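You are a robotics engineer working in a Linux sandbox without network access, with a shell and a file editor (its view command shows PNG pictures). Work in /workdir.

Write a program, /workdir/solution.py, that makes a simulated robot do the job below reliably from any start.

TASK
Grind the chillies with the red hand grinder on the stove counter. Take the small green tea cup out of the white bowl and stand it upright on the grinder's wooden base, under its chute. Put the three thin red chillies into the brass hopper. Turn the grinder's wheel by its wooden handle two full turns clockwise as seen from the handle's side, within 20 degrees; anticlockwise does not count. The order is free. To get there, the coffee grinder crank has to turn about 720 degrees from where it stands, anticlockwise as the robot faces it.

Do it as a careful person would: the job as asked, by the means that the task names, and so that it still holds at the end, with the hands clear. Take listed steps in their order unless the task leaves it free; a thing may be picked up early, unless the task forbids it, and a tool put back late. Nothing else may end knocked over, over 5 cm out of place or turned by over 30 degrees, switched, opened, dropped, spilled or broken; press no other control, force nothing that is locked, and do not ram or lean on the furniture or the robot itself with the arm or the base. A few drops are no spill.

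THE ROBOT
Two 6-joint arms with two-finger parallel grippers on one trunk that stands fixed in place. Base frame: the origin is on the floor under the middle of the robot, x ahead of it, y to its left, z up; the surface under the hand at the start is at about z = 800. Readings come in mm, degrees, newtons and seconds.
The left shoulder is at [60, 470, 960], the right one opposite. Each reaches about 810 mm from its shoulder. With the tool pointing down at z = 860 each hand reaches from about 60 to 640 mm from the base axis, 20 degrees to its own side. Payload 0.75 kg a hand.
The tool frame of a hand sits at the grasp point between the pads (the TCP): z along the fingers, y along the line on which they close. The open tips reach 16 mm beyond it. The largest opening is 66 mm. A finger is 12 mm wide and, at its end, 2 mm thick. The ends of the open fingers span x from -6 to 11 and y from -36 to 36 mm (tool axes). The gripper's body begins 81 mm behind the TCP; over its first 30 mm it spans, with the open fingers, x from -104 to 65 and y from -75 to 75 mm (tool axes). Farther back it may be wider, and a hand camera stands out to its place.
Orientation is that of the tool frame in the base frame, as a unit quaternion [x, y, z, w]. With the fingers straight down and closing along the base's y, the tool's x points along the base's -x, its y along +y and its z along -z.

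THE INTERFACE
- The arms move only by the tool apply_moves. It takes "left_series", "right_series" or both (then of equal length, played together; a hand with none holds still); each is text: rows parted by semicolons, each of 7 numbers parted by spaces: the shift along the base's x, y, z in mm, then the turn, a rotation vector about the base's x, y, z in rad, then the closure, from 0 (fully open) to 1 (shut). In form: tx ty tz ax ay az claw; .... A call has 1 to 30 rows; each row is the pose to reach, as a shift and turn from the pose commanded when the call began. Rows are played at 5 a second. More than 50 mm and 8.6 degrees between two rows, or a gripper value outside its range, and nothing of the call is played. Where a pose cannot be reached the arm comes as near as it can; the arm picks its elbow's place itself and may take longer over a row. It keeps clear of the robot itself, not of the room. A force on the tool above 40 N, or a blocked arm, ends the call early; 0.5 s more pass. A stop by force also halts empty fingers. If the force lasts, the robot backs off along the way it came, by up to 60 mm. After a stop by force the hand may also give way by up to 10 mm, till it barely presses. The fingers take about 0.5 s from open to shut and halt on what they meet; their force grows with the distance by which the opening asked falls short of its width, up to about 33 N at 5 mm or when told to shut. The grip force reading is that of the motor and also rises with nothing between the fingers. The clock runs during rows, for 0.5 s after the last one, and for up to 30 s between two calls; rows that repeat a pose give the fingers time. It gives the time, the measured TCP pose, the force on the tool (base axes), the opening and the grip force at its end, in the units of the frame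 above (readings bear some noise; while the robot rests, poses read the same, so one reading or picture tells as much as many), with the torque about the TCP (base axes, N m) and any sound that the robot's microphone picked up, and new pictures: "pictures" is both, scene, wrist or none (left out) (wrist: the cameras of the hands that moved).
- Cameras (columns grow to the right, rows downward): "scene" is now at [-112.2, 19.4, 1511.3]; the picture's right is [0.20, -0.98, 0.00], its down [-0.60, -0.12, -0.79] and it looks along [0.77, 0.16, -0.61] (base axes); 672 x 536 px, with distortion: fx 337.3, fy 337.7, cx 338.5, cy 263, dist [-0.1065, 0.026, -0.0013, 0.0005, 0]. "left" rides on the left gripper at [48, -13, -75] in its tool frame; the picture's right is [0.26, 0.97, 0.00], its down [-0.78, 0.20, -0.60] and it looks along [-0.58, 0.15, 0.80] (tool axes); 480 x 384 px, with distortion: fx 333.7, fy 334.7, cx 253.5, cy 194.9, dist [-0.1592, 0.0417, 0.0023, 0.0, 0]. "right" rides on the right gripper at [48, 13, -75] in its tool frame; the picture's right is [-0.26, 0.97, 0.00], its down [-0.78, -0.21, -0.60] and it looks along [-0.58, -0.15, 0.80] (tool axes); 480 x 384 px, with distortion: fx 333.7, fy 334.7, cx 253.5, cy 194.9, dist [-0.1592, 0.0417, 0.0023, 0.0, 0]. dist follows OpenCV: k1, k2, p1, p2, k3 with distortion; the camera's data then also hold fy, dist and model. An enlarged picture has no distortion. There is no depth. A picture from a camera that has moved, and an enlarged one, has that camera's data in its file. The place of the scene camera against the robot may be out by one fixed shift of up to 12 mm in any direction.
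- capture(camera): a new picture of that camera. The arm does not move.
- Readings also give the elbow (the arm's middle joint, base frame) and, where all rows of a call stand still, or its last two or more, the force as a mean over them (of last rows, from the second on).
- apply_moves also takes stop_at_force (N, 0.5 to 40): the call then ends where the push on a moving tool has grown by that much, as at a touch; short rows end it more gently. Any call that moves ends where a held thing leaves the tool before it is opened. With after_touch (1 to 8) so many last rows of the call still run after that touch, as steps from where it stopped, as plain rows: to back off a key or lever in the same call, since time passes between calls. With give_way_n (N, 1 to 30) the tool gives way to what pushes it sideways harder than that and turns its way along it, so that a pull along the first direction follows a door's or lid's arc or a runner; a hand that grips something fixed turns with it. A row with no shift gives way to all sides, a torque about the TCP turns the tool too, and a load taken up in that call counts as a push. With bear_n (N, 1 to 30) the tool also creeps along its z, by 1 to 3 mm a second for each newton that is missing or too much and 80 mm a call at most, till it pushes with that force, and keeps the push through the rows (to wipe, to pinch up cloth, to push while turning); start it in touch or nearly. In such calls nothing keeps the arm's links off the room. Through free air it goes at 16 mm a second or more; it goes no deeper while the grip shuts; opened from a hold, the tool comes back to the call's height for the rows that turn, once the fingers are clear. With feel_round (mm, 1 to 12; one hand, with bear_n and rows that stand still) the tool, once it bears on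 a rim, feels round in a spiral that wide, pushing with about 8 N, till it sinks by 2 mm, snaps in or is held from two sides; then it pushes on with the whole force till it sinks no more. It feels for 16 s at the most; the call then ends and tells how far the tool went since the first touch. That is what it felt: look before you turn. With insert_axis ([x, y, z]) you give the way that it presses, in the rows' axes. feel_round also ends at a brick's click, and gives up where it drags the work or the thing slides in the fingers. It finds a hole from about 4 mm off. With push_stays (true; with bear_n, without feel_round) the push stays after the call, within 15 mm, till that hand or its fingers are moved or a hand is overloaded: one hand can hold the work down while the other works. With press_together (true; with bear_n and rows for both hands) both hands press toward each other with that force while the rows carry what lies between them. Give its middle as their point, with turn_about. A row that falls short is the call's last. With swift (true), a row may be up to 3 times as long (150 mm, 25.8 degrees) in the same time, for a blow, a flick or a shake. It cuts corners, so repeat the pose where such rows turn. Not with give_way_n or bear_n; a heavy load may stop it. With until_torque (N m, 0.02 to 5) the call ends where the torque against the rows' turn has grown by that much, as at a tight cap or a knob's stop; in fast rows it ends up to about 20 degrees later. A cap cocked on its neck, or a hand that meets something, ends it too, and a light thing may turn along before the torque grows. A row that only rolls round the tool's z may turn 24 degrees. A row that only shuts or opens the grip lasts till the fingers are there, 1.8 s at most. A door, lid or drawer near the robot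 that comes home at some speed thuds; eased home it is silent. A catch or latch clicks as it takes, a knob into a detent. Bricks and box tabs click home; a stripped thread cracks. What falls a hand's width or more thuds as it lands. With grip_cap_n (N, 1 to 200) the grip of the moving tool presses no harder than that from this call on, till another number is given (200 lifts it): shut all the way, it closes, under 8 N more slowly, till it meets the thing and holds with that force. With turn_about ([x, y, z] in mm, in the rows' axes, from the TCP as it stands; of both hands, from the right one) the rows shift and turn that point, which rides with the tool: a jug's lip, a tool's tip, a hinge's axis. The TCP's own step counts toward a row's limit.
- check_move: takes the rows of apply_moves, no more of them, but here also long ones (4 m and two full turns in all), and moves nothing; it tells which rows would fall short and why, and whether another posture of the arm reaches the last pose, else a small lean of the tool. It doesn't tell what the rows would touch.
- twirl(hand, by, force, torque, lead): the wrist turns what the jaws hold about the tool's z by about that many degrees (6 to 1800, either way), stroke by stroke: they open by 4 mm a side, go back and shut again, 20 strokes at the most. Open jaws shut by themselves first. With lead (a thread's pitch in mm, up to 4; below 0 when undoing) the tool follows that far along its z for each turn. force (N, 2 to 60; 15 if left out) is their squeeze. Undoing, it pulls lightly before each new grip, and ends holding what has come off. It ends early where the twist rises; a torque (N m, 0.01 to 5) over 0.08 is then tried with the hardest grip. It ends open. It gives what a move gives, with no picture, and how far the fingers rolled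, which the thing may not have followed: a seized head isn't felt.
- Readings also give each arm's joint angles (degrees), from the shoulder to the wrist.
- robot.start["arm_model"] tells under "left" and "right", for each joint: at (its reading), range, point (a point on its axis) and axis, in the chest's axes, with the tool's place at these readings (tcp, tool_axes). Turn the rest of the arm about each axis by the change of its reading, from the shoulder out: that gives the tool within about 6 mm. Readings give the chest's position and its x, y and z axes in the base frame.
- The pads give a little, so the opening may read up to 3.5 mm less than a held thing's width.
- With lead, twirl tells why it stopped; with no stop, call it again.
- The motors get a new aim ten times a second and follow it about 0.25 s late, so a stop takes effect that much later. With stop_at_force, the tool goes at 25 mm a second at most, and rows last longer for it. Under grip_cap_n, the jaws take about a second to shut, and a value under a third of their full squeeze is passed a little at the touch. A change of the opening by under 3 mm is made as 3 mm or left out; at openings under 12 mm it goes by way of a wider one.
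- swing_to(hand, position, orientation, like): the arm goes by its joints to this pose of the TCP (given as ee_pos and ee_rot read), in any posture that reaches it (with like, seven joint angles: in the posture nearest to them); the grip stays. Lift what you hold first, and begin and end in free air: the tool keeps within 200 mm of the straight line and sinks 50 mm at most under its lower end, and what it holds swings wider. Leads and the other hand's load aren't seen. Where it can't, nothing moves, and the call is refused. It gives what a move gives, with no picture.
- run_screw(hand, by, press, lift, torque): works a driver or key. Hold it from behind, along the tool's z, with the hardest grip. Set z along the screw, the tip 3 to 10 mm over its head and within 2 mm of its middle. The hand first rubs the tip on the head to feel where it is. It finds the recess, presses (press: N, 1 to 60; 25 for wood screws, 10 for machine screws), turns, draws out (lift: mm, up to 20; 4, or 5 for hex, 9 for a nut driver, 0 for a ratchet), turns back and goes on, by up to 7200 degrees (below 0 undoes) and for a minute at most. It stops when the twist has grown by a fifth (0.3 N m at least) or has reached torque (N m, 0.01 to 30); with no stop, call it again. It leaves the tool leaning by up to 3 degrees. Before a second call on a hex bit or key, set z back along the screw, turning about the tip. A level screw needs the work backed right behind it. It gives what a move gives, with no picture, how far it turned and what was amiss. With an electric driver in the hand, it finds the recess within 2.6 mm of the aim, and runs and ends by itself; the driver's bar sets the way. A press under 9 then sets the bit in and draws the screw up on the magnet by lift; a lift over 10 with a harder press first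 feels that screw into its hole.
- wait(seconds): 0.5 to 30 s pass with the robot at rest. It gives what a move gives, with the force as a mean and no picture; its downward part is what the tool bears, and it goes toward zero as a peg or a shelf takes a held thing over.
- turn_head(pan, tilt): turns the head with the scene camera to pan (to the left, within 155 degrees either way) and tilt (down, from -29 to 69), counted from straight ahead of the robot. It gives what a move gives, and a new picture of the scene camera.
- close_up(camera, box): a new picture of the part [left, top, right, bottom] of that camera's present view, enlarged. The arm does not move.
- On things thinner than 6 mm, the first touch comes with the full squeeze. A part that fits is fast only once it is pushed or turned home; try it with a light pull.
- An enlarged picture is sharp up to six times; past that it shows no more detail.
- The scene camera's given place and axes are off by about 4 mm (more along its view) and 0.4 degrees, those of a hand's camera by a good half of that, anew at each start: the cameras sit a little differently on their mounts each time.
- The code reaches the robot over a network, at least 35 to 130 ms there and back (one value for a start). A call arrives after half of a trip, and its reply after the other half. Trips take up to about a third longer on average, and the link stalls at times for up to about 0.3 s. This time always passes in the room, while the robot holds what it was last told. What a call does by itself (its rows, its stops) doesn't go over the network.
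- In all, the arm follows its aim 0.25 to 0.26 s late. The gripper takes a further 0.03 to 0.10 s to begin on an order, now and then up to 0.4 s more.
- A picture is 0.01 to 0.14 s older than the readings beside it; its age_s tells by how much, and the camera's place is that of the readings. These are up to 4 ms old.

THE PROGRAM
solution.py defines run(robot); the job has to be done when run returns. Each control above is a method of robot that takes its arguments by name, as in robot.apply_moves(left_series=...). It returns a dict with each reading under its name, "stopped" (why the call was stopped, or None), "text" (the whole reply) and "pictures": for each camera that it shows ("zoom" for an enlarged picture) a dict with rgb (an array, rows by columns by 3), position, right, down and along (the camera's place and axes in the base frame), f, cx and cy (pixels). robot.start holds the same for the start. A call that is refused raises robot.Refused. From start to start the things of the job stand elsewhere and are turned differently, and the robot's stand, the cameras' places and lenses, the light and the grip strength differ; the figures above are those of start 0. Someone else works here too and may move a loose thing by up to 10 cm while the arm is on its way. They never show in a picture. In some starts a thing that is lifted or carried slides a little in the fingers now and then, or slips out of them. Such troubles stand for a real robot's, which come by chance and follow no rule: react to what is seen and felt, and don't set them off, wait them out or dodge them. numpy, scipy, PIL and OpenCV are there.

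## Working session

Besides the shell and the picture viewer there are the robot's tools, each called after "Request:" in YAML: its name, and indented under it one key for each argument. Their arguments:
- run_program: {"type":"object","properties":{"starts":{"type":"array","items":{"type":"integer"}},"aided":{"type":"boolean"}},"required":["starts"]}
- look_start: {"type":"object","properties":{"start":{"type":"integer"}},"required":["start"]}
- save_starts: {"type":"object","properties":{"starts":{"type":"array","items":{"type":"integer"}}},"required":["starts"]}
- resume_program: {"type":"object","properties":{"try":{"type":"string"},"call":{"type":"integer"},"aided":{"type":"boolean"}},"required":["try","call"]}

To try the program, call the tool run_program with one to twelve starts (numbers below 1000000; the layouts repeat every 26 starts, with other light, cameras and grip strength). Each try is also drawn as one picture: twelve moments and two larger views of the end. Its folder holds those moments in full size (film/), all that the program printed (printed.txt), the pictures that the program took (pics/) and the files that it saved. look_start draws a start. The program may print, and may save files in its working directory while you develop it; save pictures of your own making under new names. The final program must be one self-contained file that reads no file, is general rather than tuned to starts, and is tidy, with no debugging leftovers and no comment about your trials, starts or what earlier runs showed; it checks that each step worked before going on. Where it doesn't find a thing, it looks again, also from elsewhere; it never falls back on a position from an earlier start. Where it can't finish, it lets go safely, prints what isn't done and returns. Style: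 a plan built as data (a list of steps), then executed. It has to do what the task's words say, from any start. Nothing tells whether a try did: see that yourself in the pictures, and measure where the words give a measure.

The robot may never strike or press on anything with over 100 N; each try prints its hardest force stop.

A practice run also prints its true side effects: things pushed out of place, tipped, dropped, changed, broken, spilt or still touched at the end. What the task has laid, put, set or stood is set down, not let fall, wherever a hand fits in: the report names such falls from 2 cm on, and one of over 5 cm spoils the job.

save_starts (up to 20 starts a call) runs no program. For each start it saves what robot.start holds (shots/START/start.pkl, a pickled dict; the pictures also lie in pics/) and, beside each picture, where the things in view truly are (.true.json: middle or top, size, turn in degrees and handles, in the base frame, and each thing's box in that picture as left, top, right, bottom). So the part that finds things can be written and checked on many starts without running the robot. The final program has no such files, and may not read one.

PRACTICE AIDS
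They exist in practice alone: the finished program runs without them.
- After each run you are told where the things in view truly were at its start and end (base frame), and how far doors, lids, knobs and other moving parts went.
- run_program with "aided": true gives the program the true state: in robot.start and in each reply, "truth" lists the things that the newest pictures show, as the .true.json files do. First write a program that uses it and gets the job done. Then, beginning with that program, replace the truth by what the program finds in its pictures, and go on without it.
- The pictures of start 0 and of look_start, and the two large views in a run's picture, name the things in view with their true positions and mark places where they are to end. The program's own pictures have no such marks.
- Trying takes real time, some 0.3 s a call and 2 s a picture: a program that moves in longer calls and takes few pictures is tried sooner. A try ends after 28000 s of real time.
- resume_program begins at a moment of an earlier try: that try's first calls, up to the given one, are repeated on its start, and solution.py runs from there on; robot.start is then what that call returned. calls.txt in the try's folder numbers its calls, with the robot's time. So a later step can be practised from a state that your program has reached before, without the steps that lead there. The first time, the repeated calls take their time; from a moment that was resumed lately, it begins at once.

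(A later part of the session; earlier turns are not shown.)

View /workdir/m0.png

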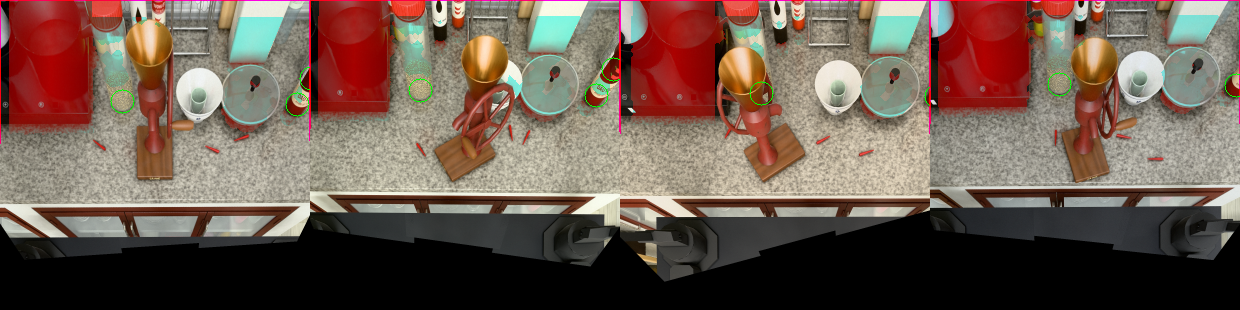

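Request:
run_program:
  starts: [0,20,7,19,21,10,23,9]

```text
start 0: the program did not end by itself; ended at 10391 s after 2418 calls; force stops 1, the hardest at 40 N; side effects: grinder was pushed out of place; picture: runs/014_start0/film.png
truly, at the start (base frame, mm): tea cup middle [635.0, -86.0, 837.0], turned -90.0 degrees; coffee grinder chute top [518.0, 111.0, 818.0], turned -2.0 degrees; chilli middle [376.0, -113.0, 805.0], turned -116.0 degrees; coffee grinder middle [520.0, 163.0, 936.0], turned -2.0 degrees; chilli middle [383.0, 240.0, 805.0], turned -110.0 degrees; chilli middle [376.0, -177.0, 805.0], turned -12.0 degrees; coffee grinder crank middle [580.0, 178.0, 962.0], turned to 0.1 degrees (shut 0.0, open 360.0); hob right zone button middle [600.0, 490.0, 860.0], slid to -0.0 (shut 0.0, open 2.0); annatto oil bottle middle [660.0, -485.0, 918.0], turned -90.0 degrees; hob plus button middle [600.0, 620.0, 860.0], slid to -0.0 (shut 0.0, open 2.0)
truly, at the end (base frame, mm): tea cup middle [474.0, 91.0, 841.0], turned -86.0 degrees; coffee grinder chute top [467.0, 89.0, 818.0], turned 21.0 degrees; chilli middle [441.0, 159.0, 1017.0], turned -3.0 degrees; coffee grinder middle [448.0, 137.0, 936.0], turned 21.0 degrees; chilli middle [432.0, 157.0, 1022.0], turned 155.0 degrees; chilli middle [440.0, 167.0, 1019.0], turned -8.0 degrees; coffee grinder crank middle [498.0, 175.0, 959.0], turned to 13.4 degrees (shut 0.0, open 360.0); stock powder jar middle [690.0, 208.0, 912.0], turned -90.0 degrees; stock powder jar lid middle [690.0, 208.0, 1015.0], turned -90.0 degrees; serving bowl middle [635.0, -86.0, 836.0], turned -90.0 degrees; hob right zone button middle [600.0, 490.0, 860.0], slid to -0.0 (shut 0.0, open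 2.0)
truly, parts that move: coffee grinder crank turns from 0 (shut) to 360 (open) degrees: 0.1 at the start, 0.1 to 13.4 on the way, 13.4 at the end; hob right zone button slides from 0 (shut) to 2 (open) mm: -0 at the start, -0 to -0 on the way, -0 at the end; hob plus button slides from 0 (shut) to 2 (open) mm: -0 at the start, -0 to -0 on the way, -0 at the end; hob minus button slides from 0 (shut) to 2 (open) mm: -0 at the start, -0 to -0 on the way, -0 at the end; kettle lid turns from 0 (shut) to 82 (open) degrees: -0 at the start, -0 to -0 on the way, -0 at the end
While trying to stand the cup under the chute: the right arm was stopped: stopped in row 4 (right hand): the force on the tool passed its limit at 40 N (the readings are from after the stop); the commanded pose is now the measured one.

start 20: the program ran to its end; ended at 455 s after 205 calls; force stops 0; side effects: none; picture: runs/014_start20/film.png
truly, at the start (base frame, mm): coffee grinder chute top [120.0, 818.0, 818.0], turned 0.0 degrees; chilli middle [403.0, 799.0, 805.0], turned -52.0 degrees; coffee grinder middle [120.0, 870.0, 936.0], turned 0.0 degrees; chilli middle [3.0, 780.0, 805.0], turned 135.0 degrees; chilli middle [227.0, 882.0, 805.0], turned 86.0 degrees; coffee grinder crank middle [179.0, 887.0, 962.0], turned to 0.1 degrees (shut 0.0, open 360.0); stock powder jar lid middle [-8.0, 1090.0, 1015.0], turned 0.0 degrees; stock powder jar middle [-8.0, 1090.0, 912.0], turned 0.0 degrees
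truly, at the end (base frame, mm): tea cup middle [121.0, 815.0, 841.0], turned -52.0 degrees; coffee grinder chute top [120.0, 818.0, 818.0], turned 0.0 degrees; coffee grinder middle [120.0, 870.0, 936.0], turned 0.0 degrees; coffee grinder crank middle [179.0, 887.0, 962.0], turned to -718.0 degrees (shut 0.0, open 360.0)
truly, parts that move: coffee grinder crank turns from 0 (shut) to 360 (open) degrees: 0.1 at the start, -718 to 0.7 on the way, -718 at the end
Done: put the chillies into the hopper.
Done: stand the cup under the chute.
Done: turn the wheel twice.
Done: put the grinder back.
Done: draw the hands back.

start 7: the program ran to its end; ended at 504 s after 209 calls; force stops 0; side effects: none; picture: runs/014_start7/film.png
truly, at the start (base frame, mm): tea cup middle [635.0, -186.0, 837.0], turned -90.0 degrees; coffee grinder chute top [400.0, -26.0, 818.0], turned -149.0 degrees; chilli middle [493.0, -314.0, 805.0], turned 155.0 degrees; coffee grinder middle [427.0, -70.0, 936.0], turned -149.0 degrees; chilli middle [441.0, 103.0, 805.0], turned -145.0 degrees; chilli middle [511.0, -254.0, 805.0], turned -170.0 degrees; coffee grinder crank middle [384.0, -116.0, 962.0], turned to 0.1 degrees (shut 0.0, open 360.0); hob plus button middle [600.0, 520.0, 860.0], slid to -0.0 (shut 0.0, open 2.0); hob right zone button middle [600.0, 390.0, 860.0], slid to -0.0 (shut 0.0, open 2.0); hob power button middle [600.0, 590.0, 860.0], slid to -0.0 (shut 0.0, open 2.0)
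truly, at the end (base frame, mm): tea cup middle [400.0, -25.0, 841.0], turned -53.0 degrees; coffee grinder chute top [400.0, -26.0, 818.0], turned -149.0 degrees; coffee grinder middle [427.0, -70.0, 936.0], turned -149.0 degrees; coffee grinder crank middle [384.0, -116.0, 962.0], turned to -717.8 degrees (shut 0.0, open 360.0); hob plus button middle [600.0, 520.0, 860.0], slid to -0.0 (shut 0.0, open 2.0); hob right zone button middle [600.0, 390.0, 860.0], slid to -0.0 (shut 0.0, open 2.0); hob power button middle [600.0, 590.0, 860.0], slid to -0.0 (shut 0.0, open 2.0)
truly, parts that move: coffee grinder crank turns from 0 (shut) to 360 (open) degrees: 0.1 at the start, -717.8 to 0.3 on the way, -717.8 at the end; hob plus button slides from 0 (shut) to 2 (open) mm: -0 at the start, -0 to -0 on the way, -0 at the end; hob right zone button slides from 0 (shut) to 2 (open) mm: -0 at the start, -0 to -0 on the way, -0 at the end; hob power button slides from 0 (shut) to 2 (open) mm: -0 at the start, -0 to -0 on the way, -0 at the end
Done: put the chillies into the hopper.
Done: stand the cup under the chute.
Done: turn the wheel twice.
Done: put the grinder back.
Done: draw the hands back.

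start 19: the program ran to its end; ended at 746 s after 302 calls; force stops 4, the hardest at 40 N; side effects: none; picture: runs/014_start19/film.png
truly, at the start (base frame, mm): tea cup middle [635.0, -86.0, 837.0], turned -90.0 degrees; coffee grinder chute top [468.0, 113.0, 818.0], turned 33.0 degrees; chilli middle [445.0, -209.0, 805.0], turned -72.0 degrees; coffee grinder middle [440.0, 157.0, 936.0], turned 33.0 degrees; chilli middle [528.0, 339.0, 805.0], turned 150.0 degrees; chilli middle [496.0, -37.0, 805.0], turned -62.0 degrees; coffee grinder crank middle [481.0, 203.0, 962.0], turned to 0.1 degrees (shut 0.0, open 360.0); hob right zone button middle [600.0, 490.0, 860.0], slid to -0.0 (shut 0.0, open 2.0); annatto oil bottle middle [660.0, -485.0, 918.0], turned -90.0 degrees; hob plus button middle [600.0, 620.0, 860.0], slid to -0.0 (shut 0.0, open 2.0)
truly, at the end (base frame, mm): tea cup middle [472.0, 122.0, 841.0], turned -42.0 degrees; coffee grinder chute top [469.0, 114.0, 818.0], turned 33.0 degrees; coffee grinder middle [440.0, 157.0, 936.0], turned 33.0 degrees; chilli middle [424.0, 182.0, 1023.0], turned 103.0 degrees; chilli middle [443.0, 186.0, 1028.0], turned -7.0 degrees; coffee grinder crank middle [481.0, 204.0, 961.0], turned to -714.5 degrees (shut 0.0, open 360.0); hob right zone button middle [600.0, 490.0, 860.0], slid to -0.0 (shut 0.0, open 2.0); annatto oil bottle middle [660.0, -485.0, 918.0], turned -90.0 degrees
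truly, parts that move: coffee grinder crank turns from 0 (shut) to 360 (open) degrees: 0.1 at the start, -714.5 to 0.2 on the way, -714.5 at the end; hob right zone button slides from 0 (shut) to 2 (open) mm: -0 at the start, -0 to -0 on the way, -0 at the end; hob plus button slides from 0 (shut) to 2 (open) mm: -0 at the start, -0 to -0 on the way, -0 at the end; hob power button slides from 0 (shut) to 2 (open) mm: -0 at the start, -0 to -0 on the way, -0 at the end; hob minus button slides from 0 (shut) to 2 (open) mm: -0 at the start, -0 to -0 on the way, -0 at the end; kettle lid turns from 0 (shut) to 82 (open) degrees: -0 at the start, -0 to -0 on the way, -0 at the end
While trying to put the chillies into the hopper: the fingers did not close on the chilli.
While trying to put the chillies into the hopper: the left arm was stopped: stopped in row 2 (left hand): the force on the tool passed its limit at 40 N (the readings are from after the stop); the commanded pose is now the measured one.
While trying to put the chillies into the hopper: the chilli does not lie as expected.
While trying to put the chillies into the hopper: the left arm was stopped: stopped in row 6 (left hand): the force on the tool passed its limit at 40 N (the readings are from after the stop); the commanded pose is now the measured one.
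While trying to put the chillies into the hopper: the left arm was stopped: stopped in row 7 (left hand): the force on the tool passed its limit at 40 N (the readings are from after the stop); the commanded pose is now the measured one.
While trying to stand the cup under the chute: the right arm was stopped: stopped in row 4 (right hand): the force on the tool passed its limit at 40 N (the readings are from after the stop); the commanded pose is now the measured one.
Done: put the chillies into the hopper.
Done: stand the cup under the chute.
Done: turn the wheel twice.
Done: put the grinder back.
Done: draw the hands back.

start 21: the program ran to its end; ended at 1085 s after 459 calls; force stops 0; side effects: none; picture: runs/014_start21/film.png
truly, at the start (base frame, mm): tea cup middle [685.0, -86.0, 837.0], turned -90.0 degrees; coffee grinder chute top [468.0, 80.0, 818.0], turned -90.0 degrees; chilli middle [561.0, -338.0, 805.0], turned -83.0 degrees; coffee grinder middle [520.0, 80.0, 936.0], turned -90.0 degrees; chilli middle [474.0, 212.0, 805.0], turned 31.0 degrees; chilli middle [438.0, -81.0, 805.0], turned 80.0 degrees; coffee grinder crank middle [537.0, 21.0, 962.0], turned to 0.1 degrees (shut 0.0, open 360.0)
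truly, at the end (base frame, mm): tea cup middle [467.0, 77.0, 841.0], turned -117.0 degrees; coffee grinder chute top [468.0, 80.0, 818.0], turned -90.0 degrees; chilli middle [550.0, 88.0, 1021.0], turned 155.0 degrees; coffee grinder middle [520.0, 80.0, 936.0], turned -90.0 degrees; chilli middle [546.0, 72.0, 1020.0], turned 144.0 degrees; chilli middle [548.0, 81.0, 1016.0], turned 130.0 degrees; coffee grinder crank middle [537.0, 20.0, 961.0], turned to -716.0 degrees (shut 0.0, open 360.0)
truly, parts that move: coffee grinder crank turns from 0 (shut) to 360 (open) degrees: 0.1 at the start, -716 to 1 on the way, -716 at the end; hob right zone button slides from 0 (shut) to 2 (open) mm: -0 at the start, -0 to -0 on the way, -0 at the end; hob plus button slides from 0 (shut) to 2 (open) mm: -0 at the start, -0 to -0 on the way, -0 at the end
While trying to put the chillies into the hopper: the chilli does not lie as expected.
While trying to put the chillies into the hopper: the fingers did not close on the chilli.
While trying to put the chillies into the hopper: the chilli does not lie as expected.
While trying to put the chillies into the hopper: the chilli does not lie as expected.
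While trying to put the chillies into the hopper: the fingers did not close on the chilli.
While trying to put the chillies into the hopper: the chilli does not lie as expected.
While trying to put the chillies into the hopper: the fingers did not close on the chilli.
While trying to put the chillies into the hopper: the chilli does not lie as expected.
While trying to put the chillies into the hopper: the chilli does not lie as expected.
While trying to put the chillies into the hopper: the fingers did not close on the chilli.
While trying to put the chillies into the hopper: the chilli does not lie as expected.
While trying to stand the cup under the chute: the right arm was stopped: stopped in row 10 (right hand): the held thing left the tool; the commanded pose is now the measured one.
While trying to stand the cup under the chute: there is no free way for the right arm.
While trying to stand the cup under the chute: there is no free way for the right arm.
While trying to stand the cup under the chute: there is no free way for the right arm.
While trying to put the chillies into the hopper: the chilli does not lie as expected.
While trying to put the chillies into the hopper: the fingers did not close on the chilli.
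While trying to put the chillies into the hopper: the fingers did not close on the chilli.
While trying to put the chillies into the hopper: the chilli does not lie as expected.
Done: put the chillies into the hopper.
Done: stand the cup under the chute.
Done: turn the wheel twice.
Done: put the grinder back.
Done: draw the hands back.

start 10: the program ran to its end; ended at 574 s after 253 calls; force stops 0; side effects: none; picture: runs/014_start10/film.png
truly, at the start (base frame, mm): tea cup middle [685.0, -136.0, 837.0], turned -90.0 degrees; coffee grinder chute top [468.0, 30.0, 818.0], turned -90.0 degrees; chilli middle [541.0, -311.0, 805.0], turned 178.0 degrees; coffee grinder middle [520.0, 30.0, 936.0], turned -90.0 degrees; chilli middle [512.0, 208.0, 805.0], turned -141.0 degrees; chilli middle [483.0, -69.0, 805.0], turned -159.0 degrees; coffee grinder crank middle [537.0, -29.0, 962.0], turned to 0.1 degrees (shut 0.0, open 360.0)
truly, at the end (base frame, mm): tea cup middle [466.0, 30.0, 841.0], turned -129.0 degrees; coffee grinder chute top [468.0, 30.0, 818.0], turned -90.0 degrees; chilli middle [548.0, 19.0, 1025.0], turned 165.0 degrees; coffee grinder middle [520.0, 30.0, 936.0], turned -90.0 degrees; coffee grinder crank middle [537.0, -30.0, 961.0], turned to -715.6 degrees (shut 0.0, open 360.0)
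truly, parts that move: coffee grinder crank turns from 0 (shut) to 360 (open) degrees: 0.1 at the start, -715.6 to 1.6 on the way, -715.6 at the end; hob right zone button slides from 0 (shut) to 2 (open) mm: -0 at the start, -0 to -0 on the way, -0 at the end; hob power button slides from 0 (shut) to 2 (open) mm: -0 at the start, -0 to -0 on the way, -0 at the end
While trying to put the chillies into the hopper: the fingers did not close on the chilli.
While trying to put the chillies into the hopper: the chilli does not lie as expected.
Done: put the chillies into the hopper.
Done: stand the cup under the chute.
Done: turn the wheel twice.
Done: put the grinder back.
Done: draw the hands back.

start 23: the program ran to its end; ended at 904 s after 380 calls; force stops 5, the hardest at 48 N; side effects: chilli was let fall 3 cm into its place; picture: runs/014_start23/film.png
truly, at the start (base frame, mm): tea cup middle [585.0, -136.0, 837.0], turned -90.0 degrees; coffee grinder chute top [349.0, 57.0, 818.0], turned -12.0 degrees; chilli middle [318.0, -270.0, 805.0], turned -9.0 degrees; coffee grinder middle [359.0, 108.0, 936.0], turned -12.0 degrees; chilli middle [501.0, 188.0, 805.0], turned -31.0 degrees; chilli middle [372.0, -107.0, 805.0], turned -98.0 degrees; coffee grinder crank middle [421.0, 112.0, 962.0], turned to 0.1 degrees (shut 0.0, open 360.0); hob right zone button middle [550.0, 440.0, 860.0], slid to -0.0 (shut 0.0, open 2.0); hob plus button middle [550.0, 570.0, 860.0], slid to -0.0 (shut 0.0, open 2.0); annatto oil bottle middle [610.0, -535.0, 918.0], turned -90.0 degrees; hob power button middle [550.0, 640.0, 860.0], slid to -0.0 (shut 0.0, open 2.0)
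truly, at the end (base frame, mm): tea cup middle [342.0, 38.0, 841.0], turned -60.0 degrees; coffee grinder middle [349.0, 92.0, 936.0], turned -7.0 degrees; chilli middle [355.0, 121.0, 1017.0], turned -149.0 degrees; coffee grinder crank middle [410.0, 101.0, 961.0], turned to -716.3 degrees (shut 0.0, open 360.0); hob right zone button middle [550.0, 440.0, 860.0], slid to -0.0 (shut 0.0, open 2.0); hob plus button middle [550.0, 570.0, 860.0], slid to -0.0 (shut 0.0, open 2.0); annatto oil bottle middle [610.0, -535.0, 918.0], turned -90.0 degrees; hob power button middle [550.0, 640.0, 860.0], slid to -0.0 (shut 0.0, open 2.0)
truly, parts that move: coffee grinder crank turns from 0 (shut) to 360 (open) degrees: 0.1 at the start, -716.3 to 1.1 on the way, -716.3 at the end; hob right zone button slides from 0 (shut) to 2 (open) mm: -0 at the start, -0 to -0 on the way, -0 at the end; hob plus button slides from 0 (shut) to 2 (open) mm: -0 at the start, -0 to -0 on the way, -0 at the end; hob power button slides from 0 (shut) to 2 (open) mm: -0 at the start, -0 to -0 on the way, -0 at the end; hob minus button slides from 0 (shut) to 2 (open) mm: -0 at the start, -0 to -0 on the way, -0 at the end; kettle lid turns from 0 (shut) to 82 (open) degrees: -0 at the start, -0 to -0 on the way, -0 at the end; kettle switch turns from 0 (shut) to 14 (open) degrees: 0 at the start, 0 to 0 on the way, 0 at the end
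While trying to put the chillies into the hopper: the right arm was stopped: stopped in row 2 (right hand): the force on the tool passed its limit at 40 N (the readings are from after the stop); the commanded pose is now the measured one.
While trying to put the chillies into the hopper: the right arm was stopped: stopped in row 2 (right hand): the force on the tool passed its limit at 40 N (the readings are from after the stop); the commanded pose is now the measured one.
While trying to put the chillies into the hopper: the right arm was stopped: stopped in row 7 (right hand): the force on the tool passed its limit at 40 N (the readings are from after the stop); the commanded pose is now the measured one.
While trying to put the chillies into the hopper: the right arm was stopped: stopped in row 2 (right hand): the force on the tool passed its limit at 48 N (the readings are from after the stop); the commanded pose is now the measured one.
While trying to put the chillies into the hopper: the right arm was stopped: stopped in row 2 (right hand): the force on the tool passed its limit at 42 N (the readings are from after the stop); the commanded pose is now the measured one.
Done: put the chillies into the hopper.
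Done: stand the cup under the chute.
Done: turn the wheel twice.
Done: put the grinder back.
Done: draw the hands back.

start 9: the program ran to its end; ended at 1009 s after 538 calls; force stops 0; side effects: none; picture: runs/014_start9/film.png
truly, at the start (base frame, mm): tea cup middle [735.0, -186.0, 837.0], turned -90.0 degrees; chilli middle [559.0, -291.0, 805.0], turned -75.0 degrees; coffee grinder middle [485.0, -59.0, 936.0], turned 180.0 degrees; chilli middle [638.0, 198.0, 805.0], turned -4.0 degrees; chilli middle [584.0, -362.0, 805.0], turned -129.0 degrees; coffee grinder crank middle [426.0, -76.0, 962.0], turned to 0.1 degrees (shut 0.0, open 360.0)
truly, at the end (base frame, mm): tea cup middle [462.0, 249.0, 823.0], turned -97.0 degrees; chilli middle [486.0, -91.0, 1025.0], turned -148.0 degrees; coffee grinder middle [485.0, -59.0, 936.0], turned 180.0 degrees; chilli middle [480.0, -100.0, 1021.0], turned -50.0 degrees; coffee grinder crank middle [425.0, -76.0, 962.0], turned to -717.5 degrees (shut 0.0, open 360.0)
truly, parts that move: coffee grinder crank turns from 0 (shut) to 360 (open) degrees: 0.1 at the start, -717.5 to 0.1 on the way, -717.5 at the end; hob right zone button slides from 0 (shut) to 2 (open) mm: -0 at the start, -0 to -0 on the way, -0 at the end; hob plus button slides from 0 (shut) to 2 (open) mm: -0 at the start, -0 to -0 on the way, -0 at the end; hob power button slides from 0 (shut) to 2 (open) mm: -0 at the start, -0 to -0 on the way, -0 at the end
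trying to stand the cup under the chute: the fingers did not close on the cup.
While trying to stand the cup under the chute: the fingers did not close on the cup.
While trying to stand the cup under the chute: the fingers did not close on the cup.
While trying to stand the cup under the chute: the fingers did not close on the cup.
While trying to stand the cup under the chute: the fingers did not close on the cup.
While trying to stand the cup under the chute: the fingers did not close on the cup.
While trying to stand the cup under the chute: the fingers did not close on the cup.
While trying to stand the cup under the chute: the cup is no longer there.
While trying to stand the cup under the chute: the cup has been moved.
While trying to stand the cup under the chute: the cup has been moved.
While trying to stand the cup under the chute: the fingers did not close on the cup.
While trying to stand the cup under the chute: the fingers did not close on the cup.
While trying to stand the cup under the chute: the fingers did not close on the cup.
While trying to stand the cup under the chute: the fingers did not close on the cup.
While trying to stand the cup under the chute: the fingers did not close on the cup.
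While trying to stand the cup under the chute: the fingers did not close on the cup.
While trying to stand the cup under the chute: the fingers did not close on the cup.
While trying to stand the cup under the chute: the fingers did not close on the cup.
While trying to stand the cup under the chute: the fingers did not close on the cup.
While trying to stand the cup under the chute: the fingers did not close on the cup.
While trying to stand the cup under the chute: the fingers did not close on the cup.
While trying to stand the cup under the chute: the fingers did not close on the cup.
While trying to stand the cup under the chute: the fingers did not close on the cup.
While trying to stand the cup under the chute: the fingers did not close on the cup.
While trying to stand the cup under the chute: the fingers did not close on the cup.
While trying to stand the cup under the chute: the fingers did not close on the cup.
While trying to stand the cup under the chute: the fingers did not close on the cup.
While trying to stand the cup under the chute: the fingers did not close on the cup.
Done: put the chillies into the hopper.
Not done: stand the cup under the chute.
Done: turn the wheel twice.
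Done: put the grinder back.
Done: draw the hands back.
```

```bash
cd /workdir; grep -an "prepare" runs/014_start0/log.txt | cut -c1-160 | head -16; echo; grep -av "route\|settle" runs/014_start0/log.txt | sed 's/ err .*//' | awk '$1>=95 && $1<190' | cut -c1-170 | head -70
```

```text
10: 17    29 prepare left 11.9 way [40, 0, -9, 32] z [ 51 -38 -76] at [ 354 -185  817] onward None (59s)
29: 33    72 prepare left 6.0 way [40, 0, -9, 32] z [-28 -57 -76] at [ 373 -113  817] onward None (5s)
50: 50   111 prepare left 3.5 way [0, 180, -18, 32] z [   0    0 -100] at [382 243 816] onward None (6s)
74: 76   181 prepare right 11.4 way [46, 0, 43] z [ 26  66 -69] at [ 622 -104  863] onward None (63s)
101:110   227 prepare left 3.4 way [] z [ 89 -27 -34] at [517 176 885] onward (array([448. , 117.1, 800. ]), 58) 
112:128   300 prepare left 3.4 way [] z [ 91 -19 -34] at [444 147 885] onward (array([468.5, 142.4, 800. ]), 78) 
122:143   366 prepare left 3.4 way [] z [ 91 -19 -34] at [444 147 885] onward (array([468.5, 142.3, 800. ]), 78) 
132:158   434 prepare left 3.4 way [] z [ 91 -19 -34] at [444 147 885] onward (array([468.5, 142.3, 800. ]), 78) 
142:173   500 prepare left 3.4 way [] z [ 91 -19 -34] at [444 147 885] onward (array([468.4, 142.3, 800. ]), 78) 
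152:188   567 prepare left 3.4 way [] z [ 92 -19 -34] at [444 147 885] onward (array([468.3, 142.3, 800. ]), 78) 
162:203   633 prepare left 3.4 way [] z [ 92 -19 -34] at [444 147 885] onward (array([468.3, 142.3, 800. ]), 78) 
172:218   700 prepare left 3.4 way [] z [ 92 -19 -34] at [444 147 885] onward (array([468.3, 142.3, 800. ]), 78) 
182:233   766 prepare left 3.4 way [] z [ 92 -18 -34] at [444 147 885] onward (array([468.2, 142.3, 800. ]), 78) 
192:248   832 prepare left 3.4 way [] z [ 92 -18 -34] at [444 147 885] onward (array([468.1, 142.3, 800. ]), 78) 
202:263   897 prepare left 3.4 way [] z [ 92 -18 -34] at [444 147 885] onward (array([468.1, 142.2, 800. ]), 78) 
212:278   964 prepare left 3.4 way [] z [ 92 -18 -34] at [444 147 885] onward (array([468.1, 142.2, 800. ]), 78) 

 95   213 FORCE right [-22.3, -26.9, -0.4]
 97   216 grip ('right', (66.0,), 65.7) (4s)
 98   218 STOP apply_moves t: 217.5 | left_ee_pos: [295.5, 471.4, 1158.9] | left_ee_rot: [-0.003, 1.0, 0.002, 0.0] | left_force: [2.5, 0.0, 4.8] | left_wrist_torque: [-0.
 98   218 FORCE right [-21.2, -26.7, 1.1]
 98   218 TROUBLE the right arm was stopped: stopped in row 4 (right hand): the force on the tool passed its limit at 40 N (the readings are from after the stop); the com
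100   220 FORCE right [20.7, 23.5, -2.4]
103   227 fit_near 0.67 [511.5 147.9 800. ] -1.7 
109   227 find_chillies [] 
109   227 find_cup True [510.7  99.1 818. ] 
110   227 read_wheel True 0.7547358050942421 
110   227 prepare left 3.4 way [] z [ 89 -27 -34] at [517 176 885] onward (array([448. , 117.1, 800. ]), 58) 
111   260 grip ('left', (66.0,), 66.1) (67s)
113   266 fit_near 0.71 [511.4 148.1 800. ] -1.7 
114   266 look left sightings 9
117   272 grip ('left', (0,), 36.5) (5s)
122   290 grip ('left', (66.0,), 65.7) 
126   300 fit_near 0.47 [462.  129.6 800. ] 50.4 
128   300 fit_near 0.74 [448.5 120.  800. ] 18.1 
128   300 prepare left 3.4 way [] z [ 91 -19 -34] at [444 147 885] onward (array([468.5, 142.4, 800. ]), 78) 
131   338 fit_near 0.71 [448.3 120.2 800. ] 18.1 
132   338 look left sightings 9
134   343 grip ('left', (0,), 36.5) (4s)
138   357 grip ('left', (66.0,), 66.1) 
141   366 fit_near 0.35 [470.4 139.2 800. ] 71.2 
143   366 fit_near 0.72 [448.5 120.  800. ] 18.1 
143   366 prepare left 3.4 way [] z [ 91 -19 -34] at [444 147 885] onward (array([468.5, 142.3, 800. ]), 78) 
145   403 fit_near 0.72 [448.4 120.2 800. ] 18.1 
146   403 look left sightings 9
148   408 grip ('left', (0,), 36.5) 
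152   423 grip ('left', (66.0,), 66.1) 
156   434 fit_near 0.42 [467.1 139.2 800. ] 72.1 
158   434 fit_near 0.73 [448.5 119.9 800. ] 18.2 
158   434 prepare left 3.4 way [] z [ 91 -19 -34] at [444 147 885] onward (array([468.5, 142.3, 800. ]), 78) 
160   470 fit_near 0.71 [448.4 120.1 800. ] 18.1 
161   470 look left sightings 9
163   476 grip ('left', (0,), 36.5) (5s)
167   490 grip ('left', (66.0,), 66.1) 
171   500 fit_near 0.34 [470.  138.7 800. ] 70.1 
173   500 fit_near 0.73 [448.4 119.9 800. ] 18.2 
173   500 prepare left 3.4 way [] z [ 91 -19 -34] at [444 147 885] onward (array([468.4, 142.3, 800. ]), 78) 
175   537 fit_near 0.69 [448.4 120.1 800. ] 18.1 
176   537 look left sightings 9
178   542 grip ('left', (0,), 36.9) 
182   557 grip ('left', (66.0,), 66.1) 
186   567 fit_near 0.43 [467.2 140.  800. ] 73.7 
188   567 fit_near 0.70 [448.4 119.9 800. ] 18.3 
188   567 prepare left 3.4 way [] z [ 92 -19 -34] at [444 147 885] onward (array([468.3, 142.3, 800. ]), 78) 
```

```bash
cd /workdir; ls; ls dev; wc -l dev/*.py; cat mk.sh; ls runs
```

```text
__pycache__
dev
dev_old
e1.py
e2.py
e3.py
e4.py
e5.py
ed.py
lg.sh
m0.png
m1.png
mk.sh
o1.txt
o2.txt
pics
res10.pkl
res4.pkl
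runs
sheet.py
shots
solution.py
start0
t1.py
t10.py
t11.py
t12.py
t13.py
t14.py
t15.py
t16.py
t17.py
t18.py
t19.py
t2.py
t20.py
t3.py
t4.py
t5.py
t6.py
t7.py
t8.py
t9.py
a_head.py
b_view.py
c_things.py
d_loose.py
e_arm.py
explore1.py
explore2.py
explore3.py
explore4.py
explore5.py
explore6.py
f_world.py
g_scene.py
h_plan.py
i_job.py
kin.py
load.py
only_crank.py
zdebug.py
    74 dev/a_head.py
   149 dev/b_view.py
   255 dev/c_things.py
   259 dev/d_loose.py
   255 dev/e_arm.py
    29 dev/explore1.py
    21 dev/explore2.py
    16 dev/explore3.py
    31 dev/explore4.py
    35 dev/explore5.py
    16 dev/explore6.py
   334 dev/f_world.py
   180 dev/g_scene.py
   323 dev/h_plan.py
   544 dev/i_job.py
    36 dev/kin.py
    24 dev/load.py
    19 dev/only_crank.py
    64 dev/zdebug.py
  2664 total
cd /workdir; cat dev/[a-z]_*.py > solution.py; [ "$1" = final ] || cat dev/zdebug.py >> solution.py; [ -z "$2" ] || cat dev/$2 >> solution.py; python3 -m py_compile solution.py
003_start0
003_start4
003_start9
004_start10
004_start4
005_start4
006_start4
006_start9
007_start4
008_start4
009_start0
009_start1
009_start19
009_start20
009_start23
009_start9
010_start16
011_start13
011_start16
012_start14
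013_start19
013_start20
013_start4
013_start7
014_start0
014_start10
014_start19
014_start20
014_start21
014_start23
014_start7
014_start9
```

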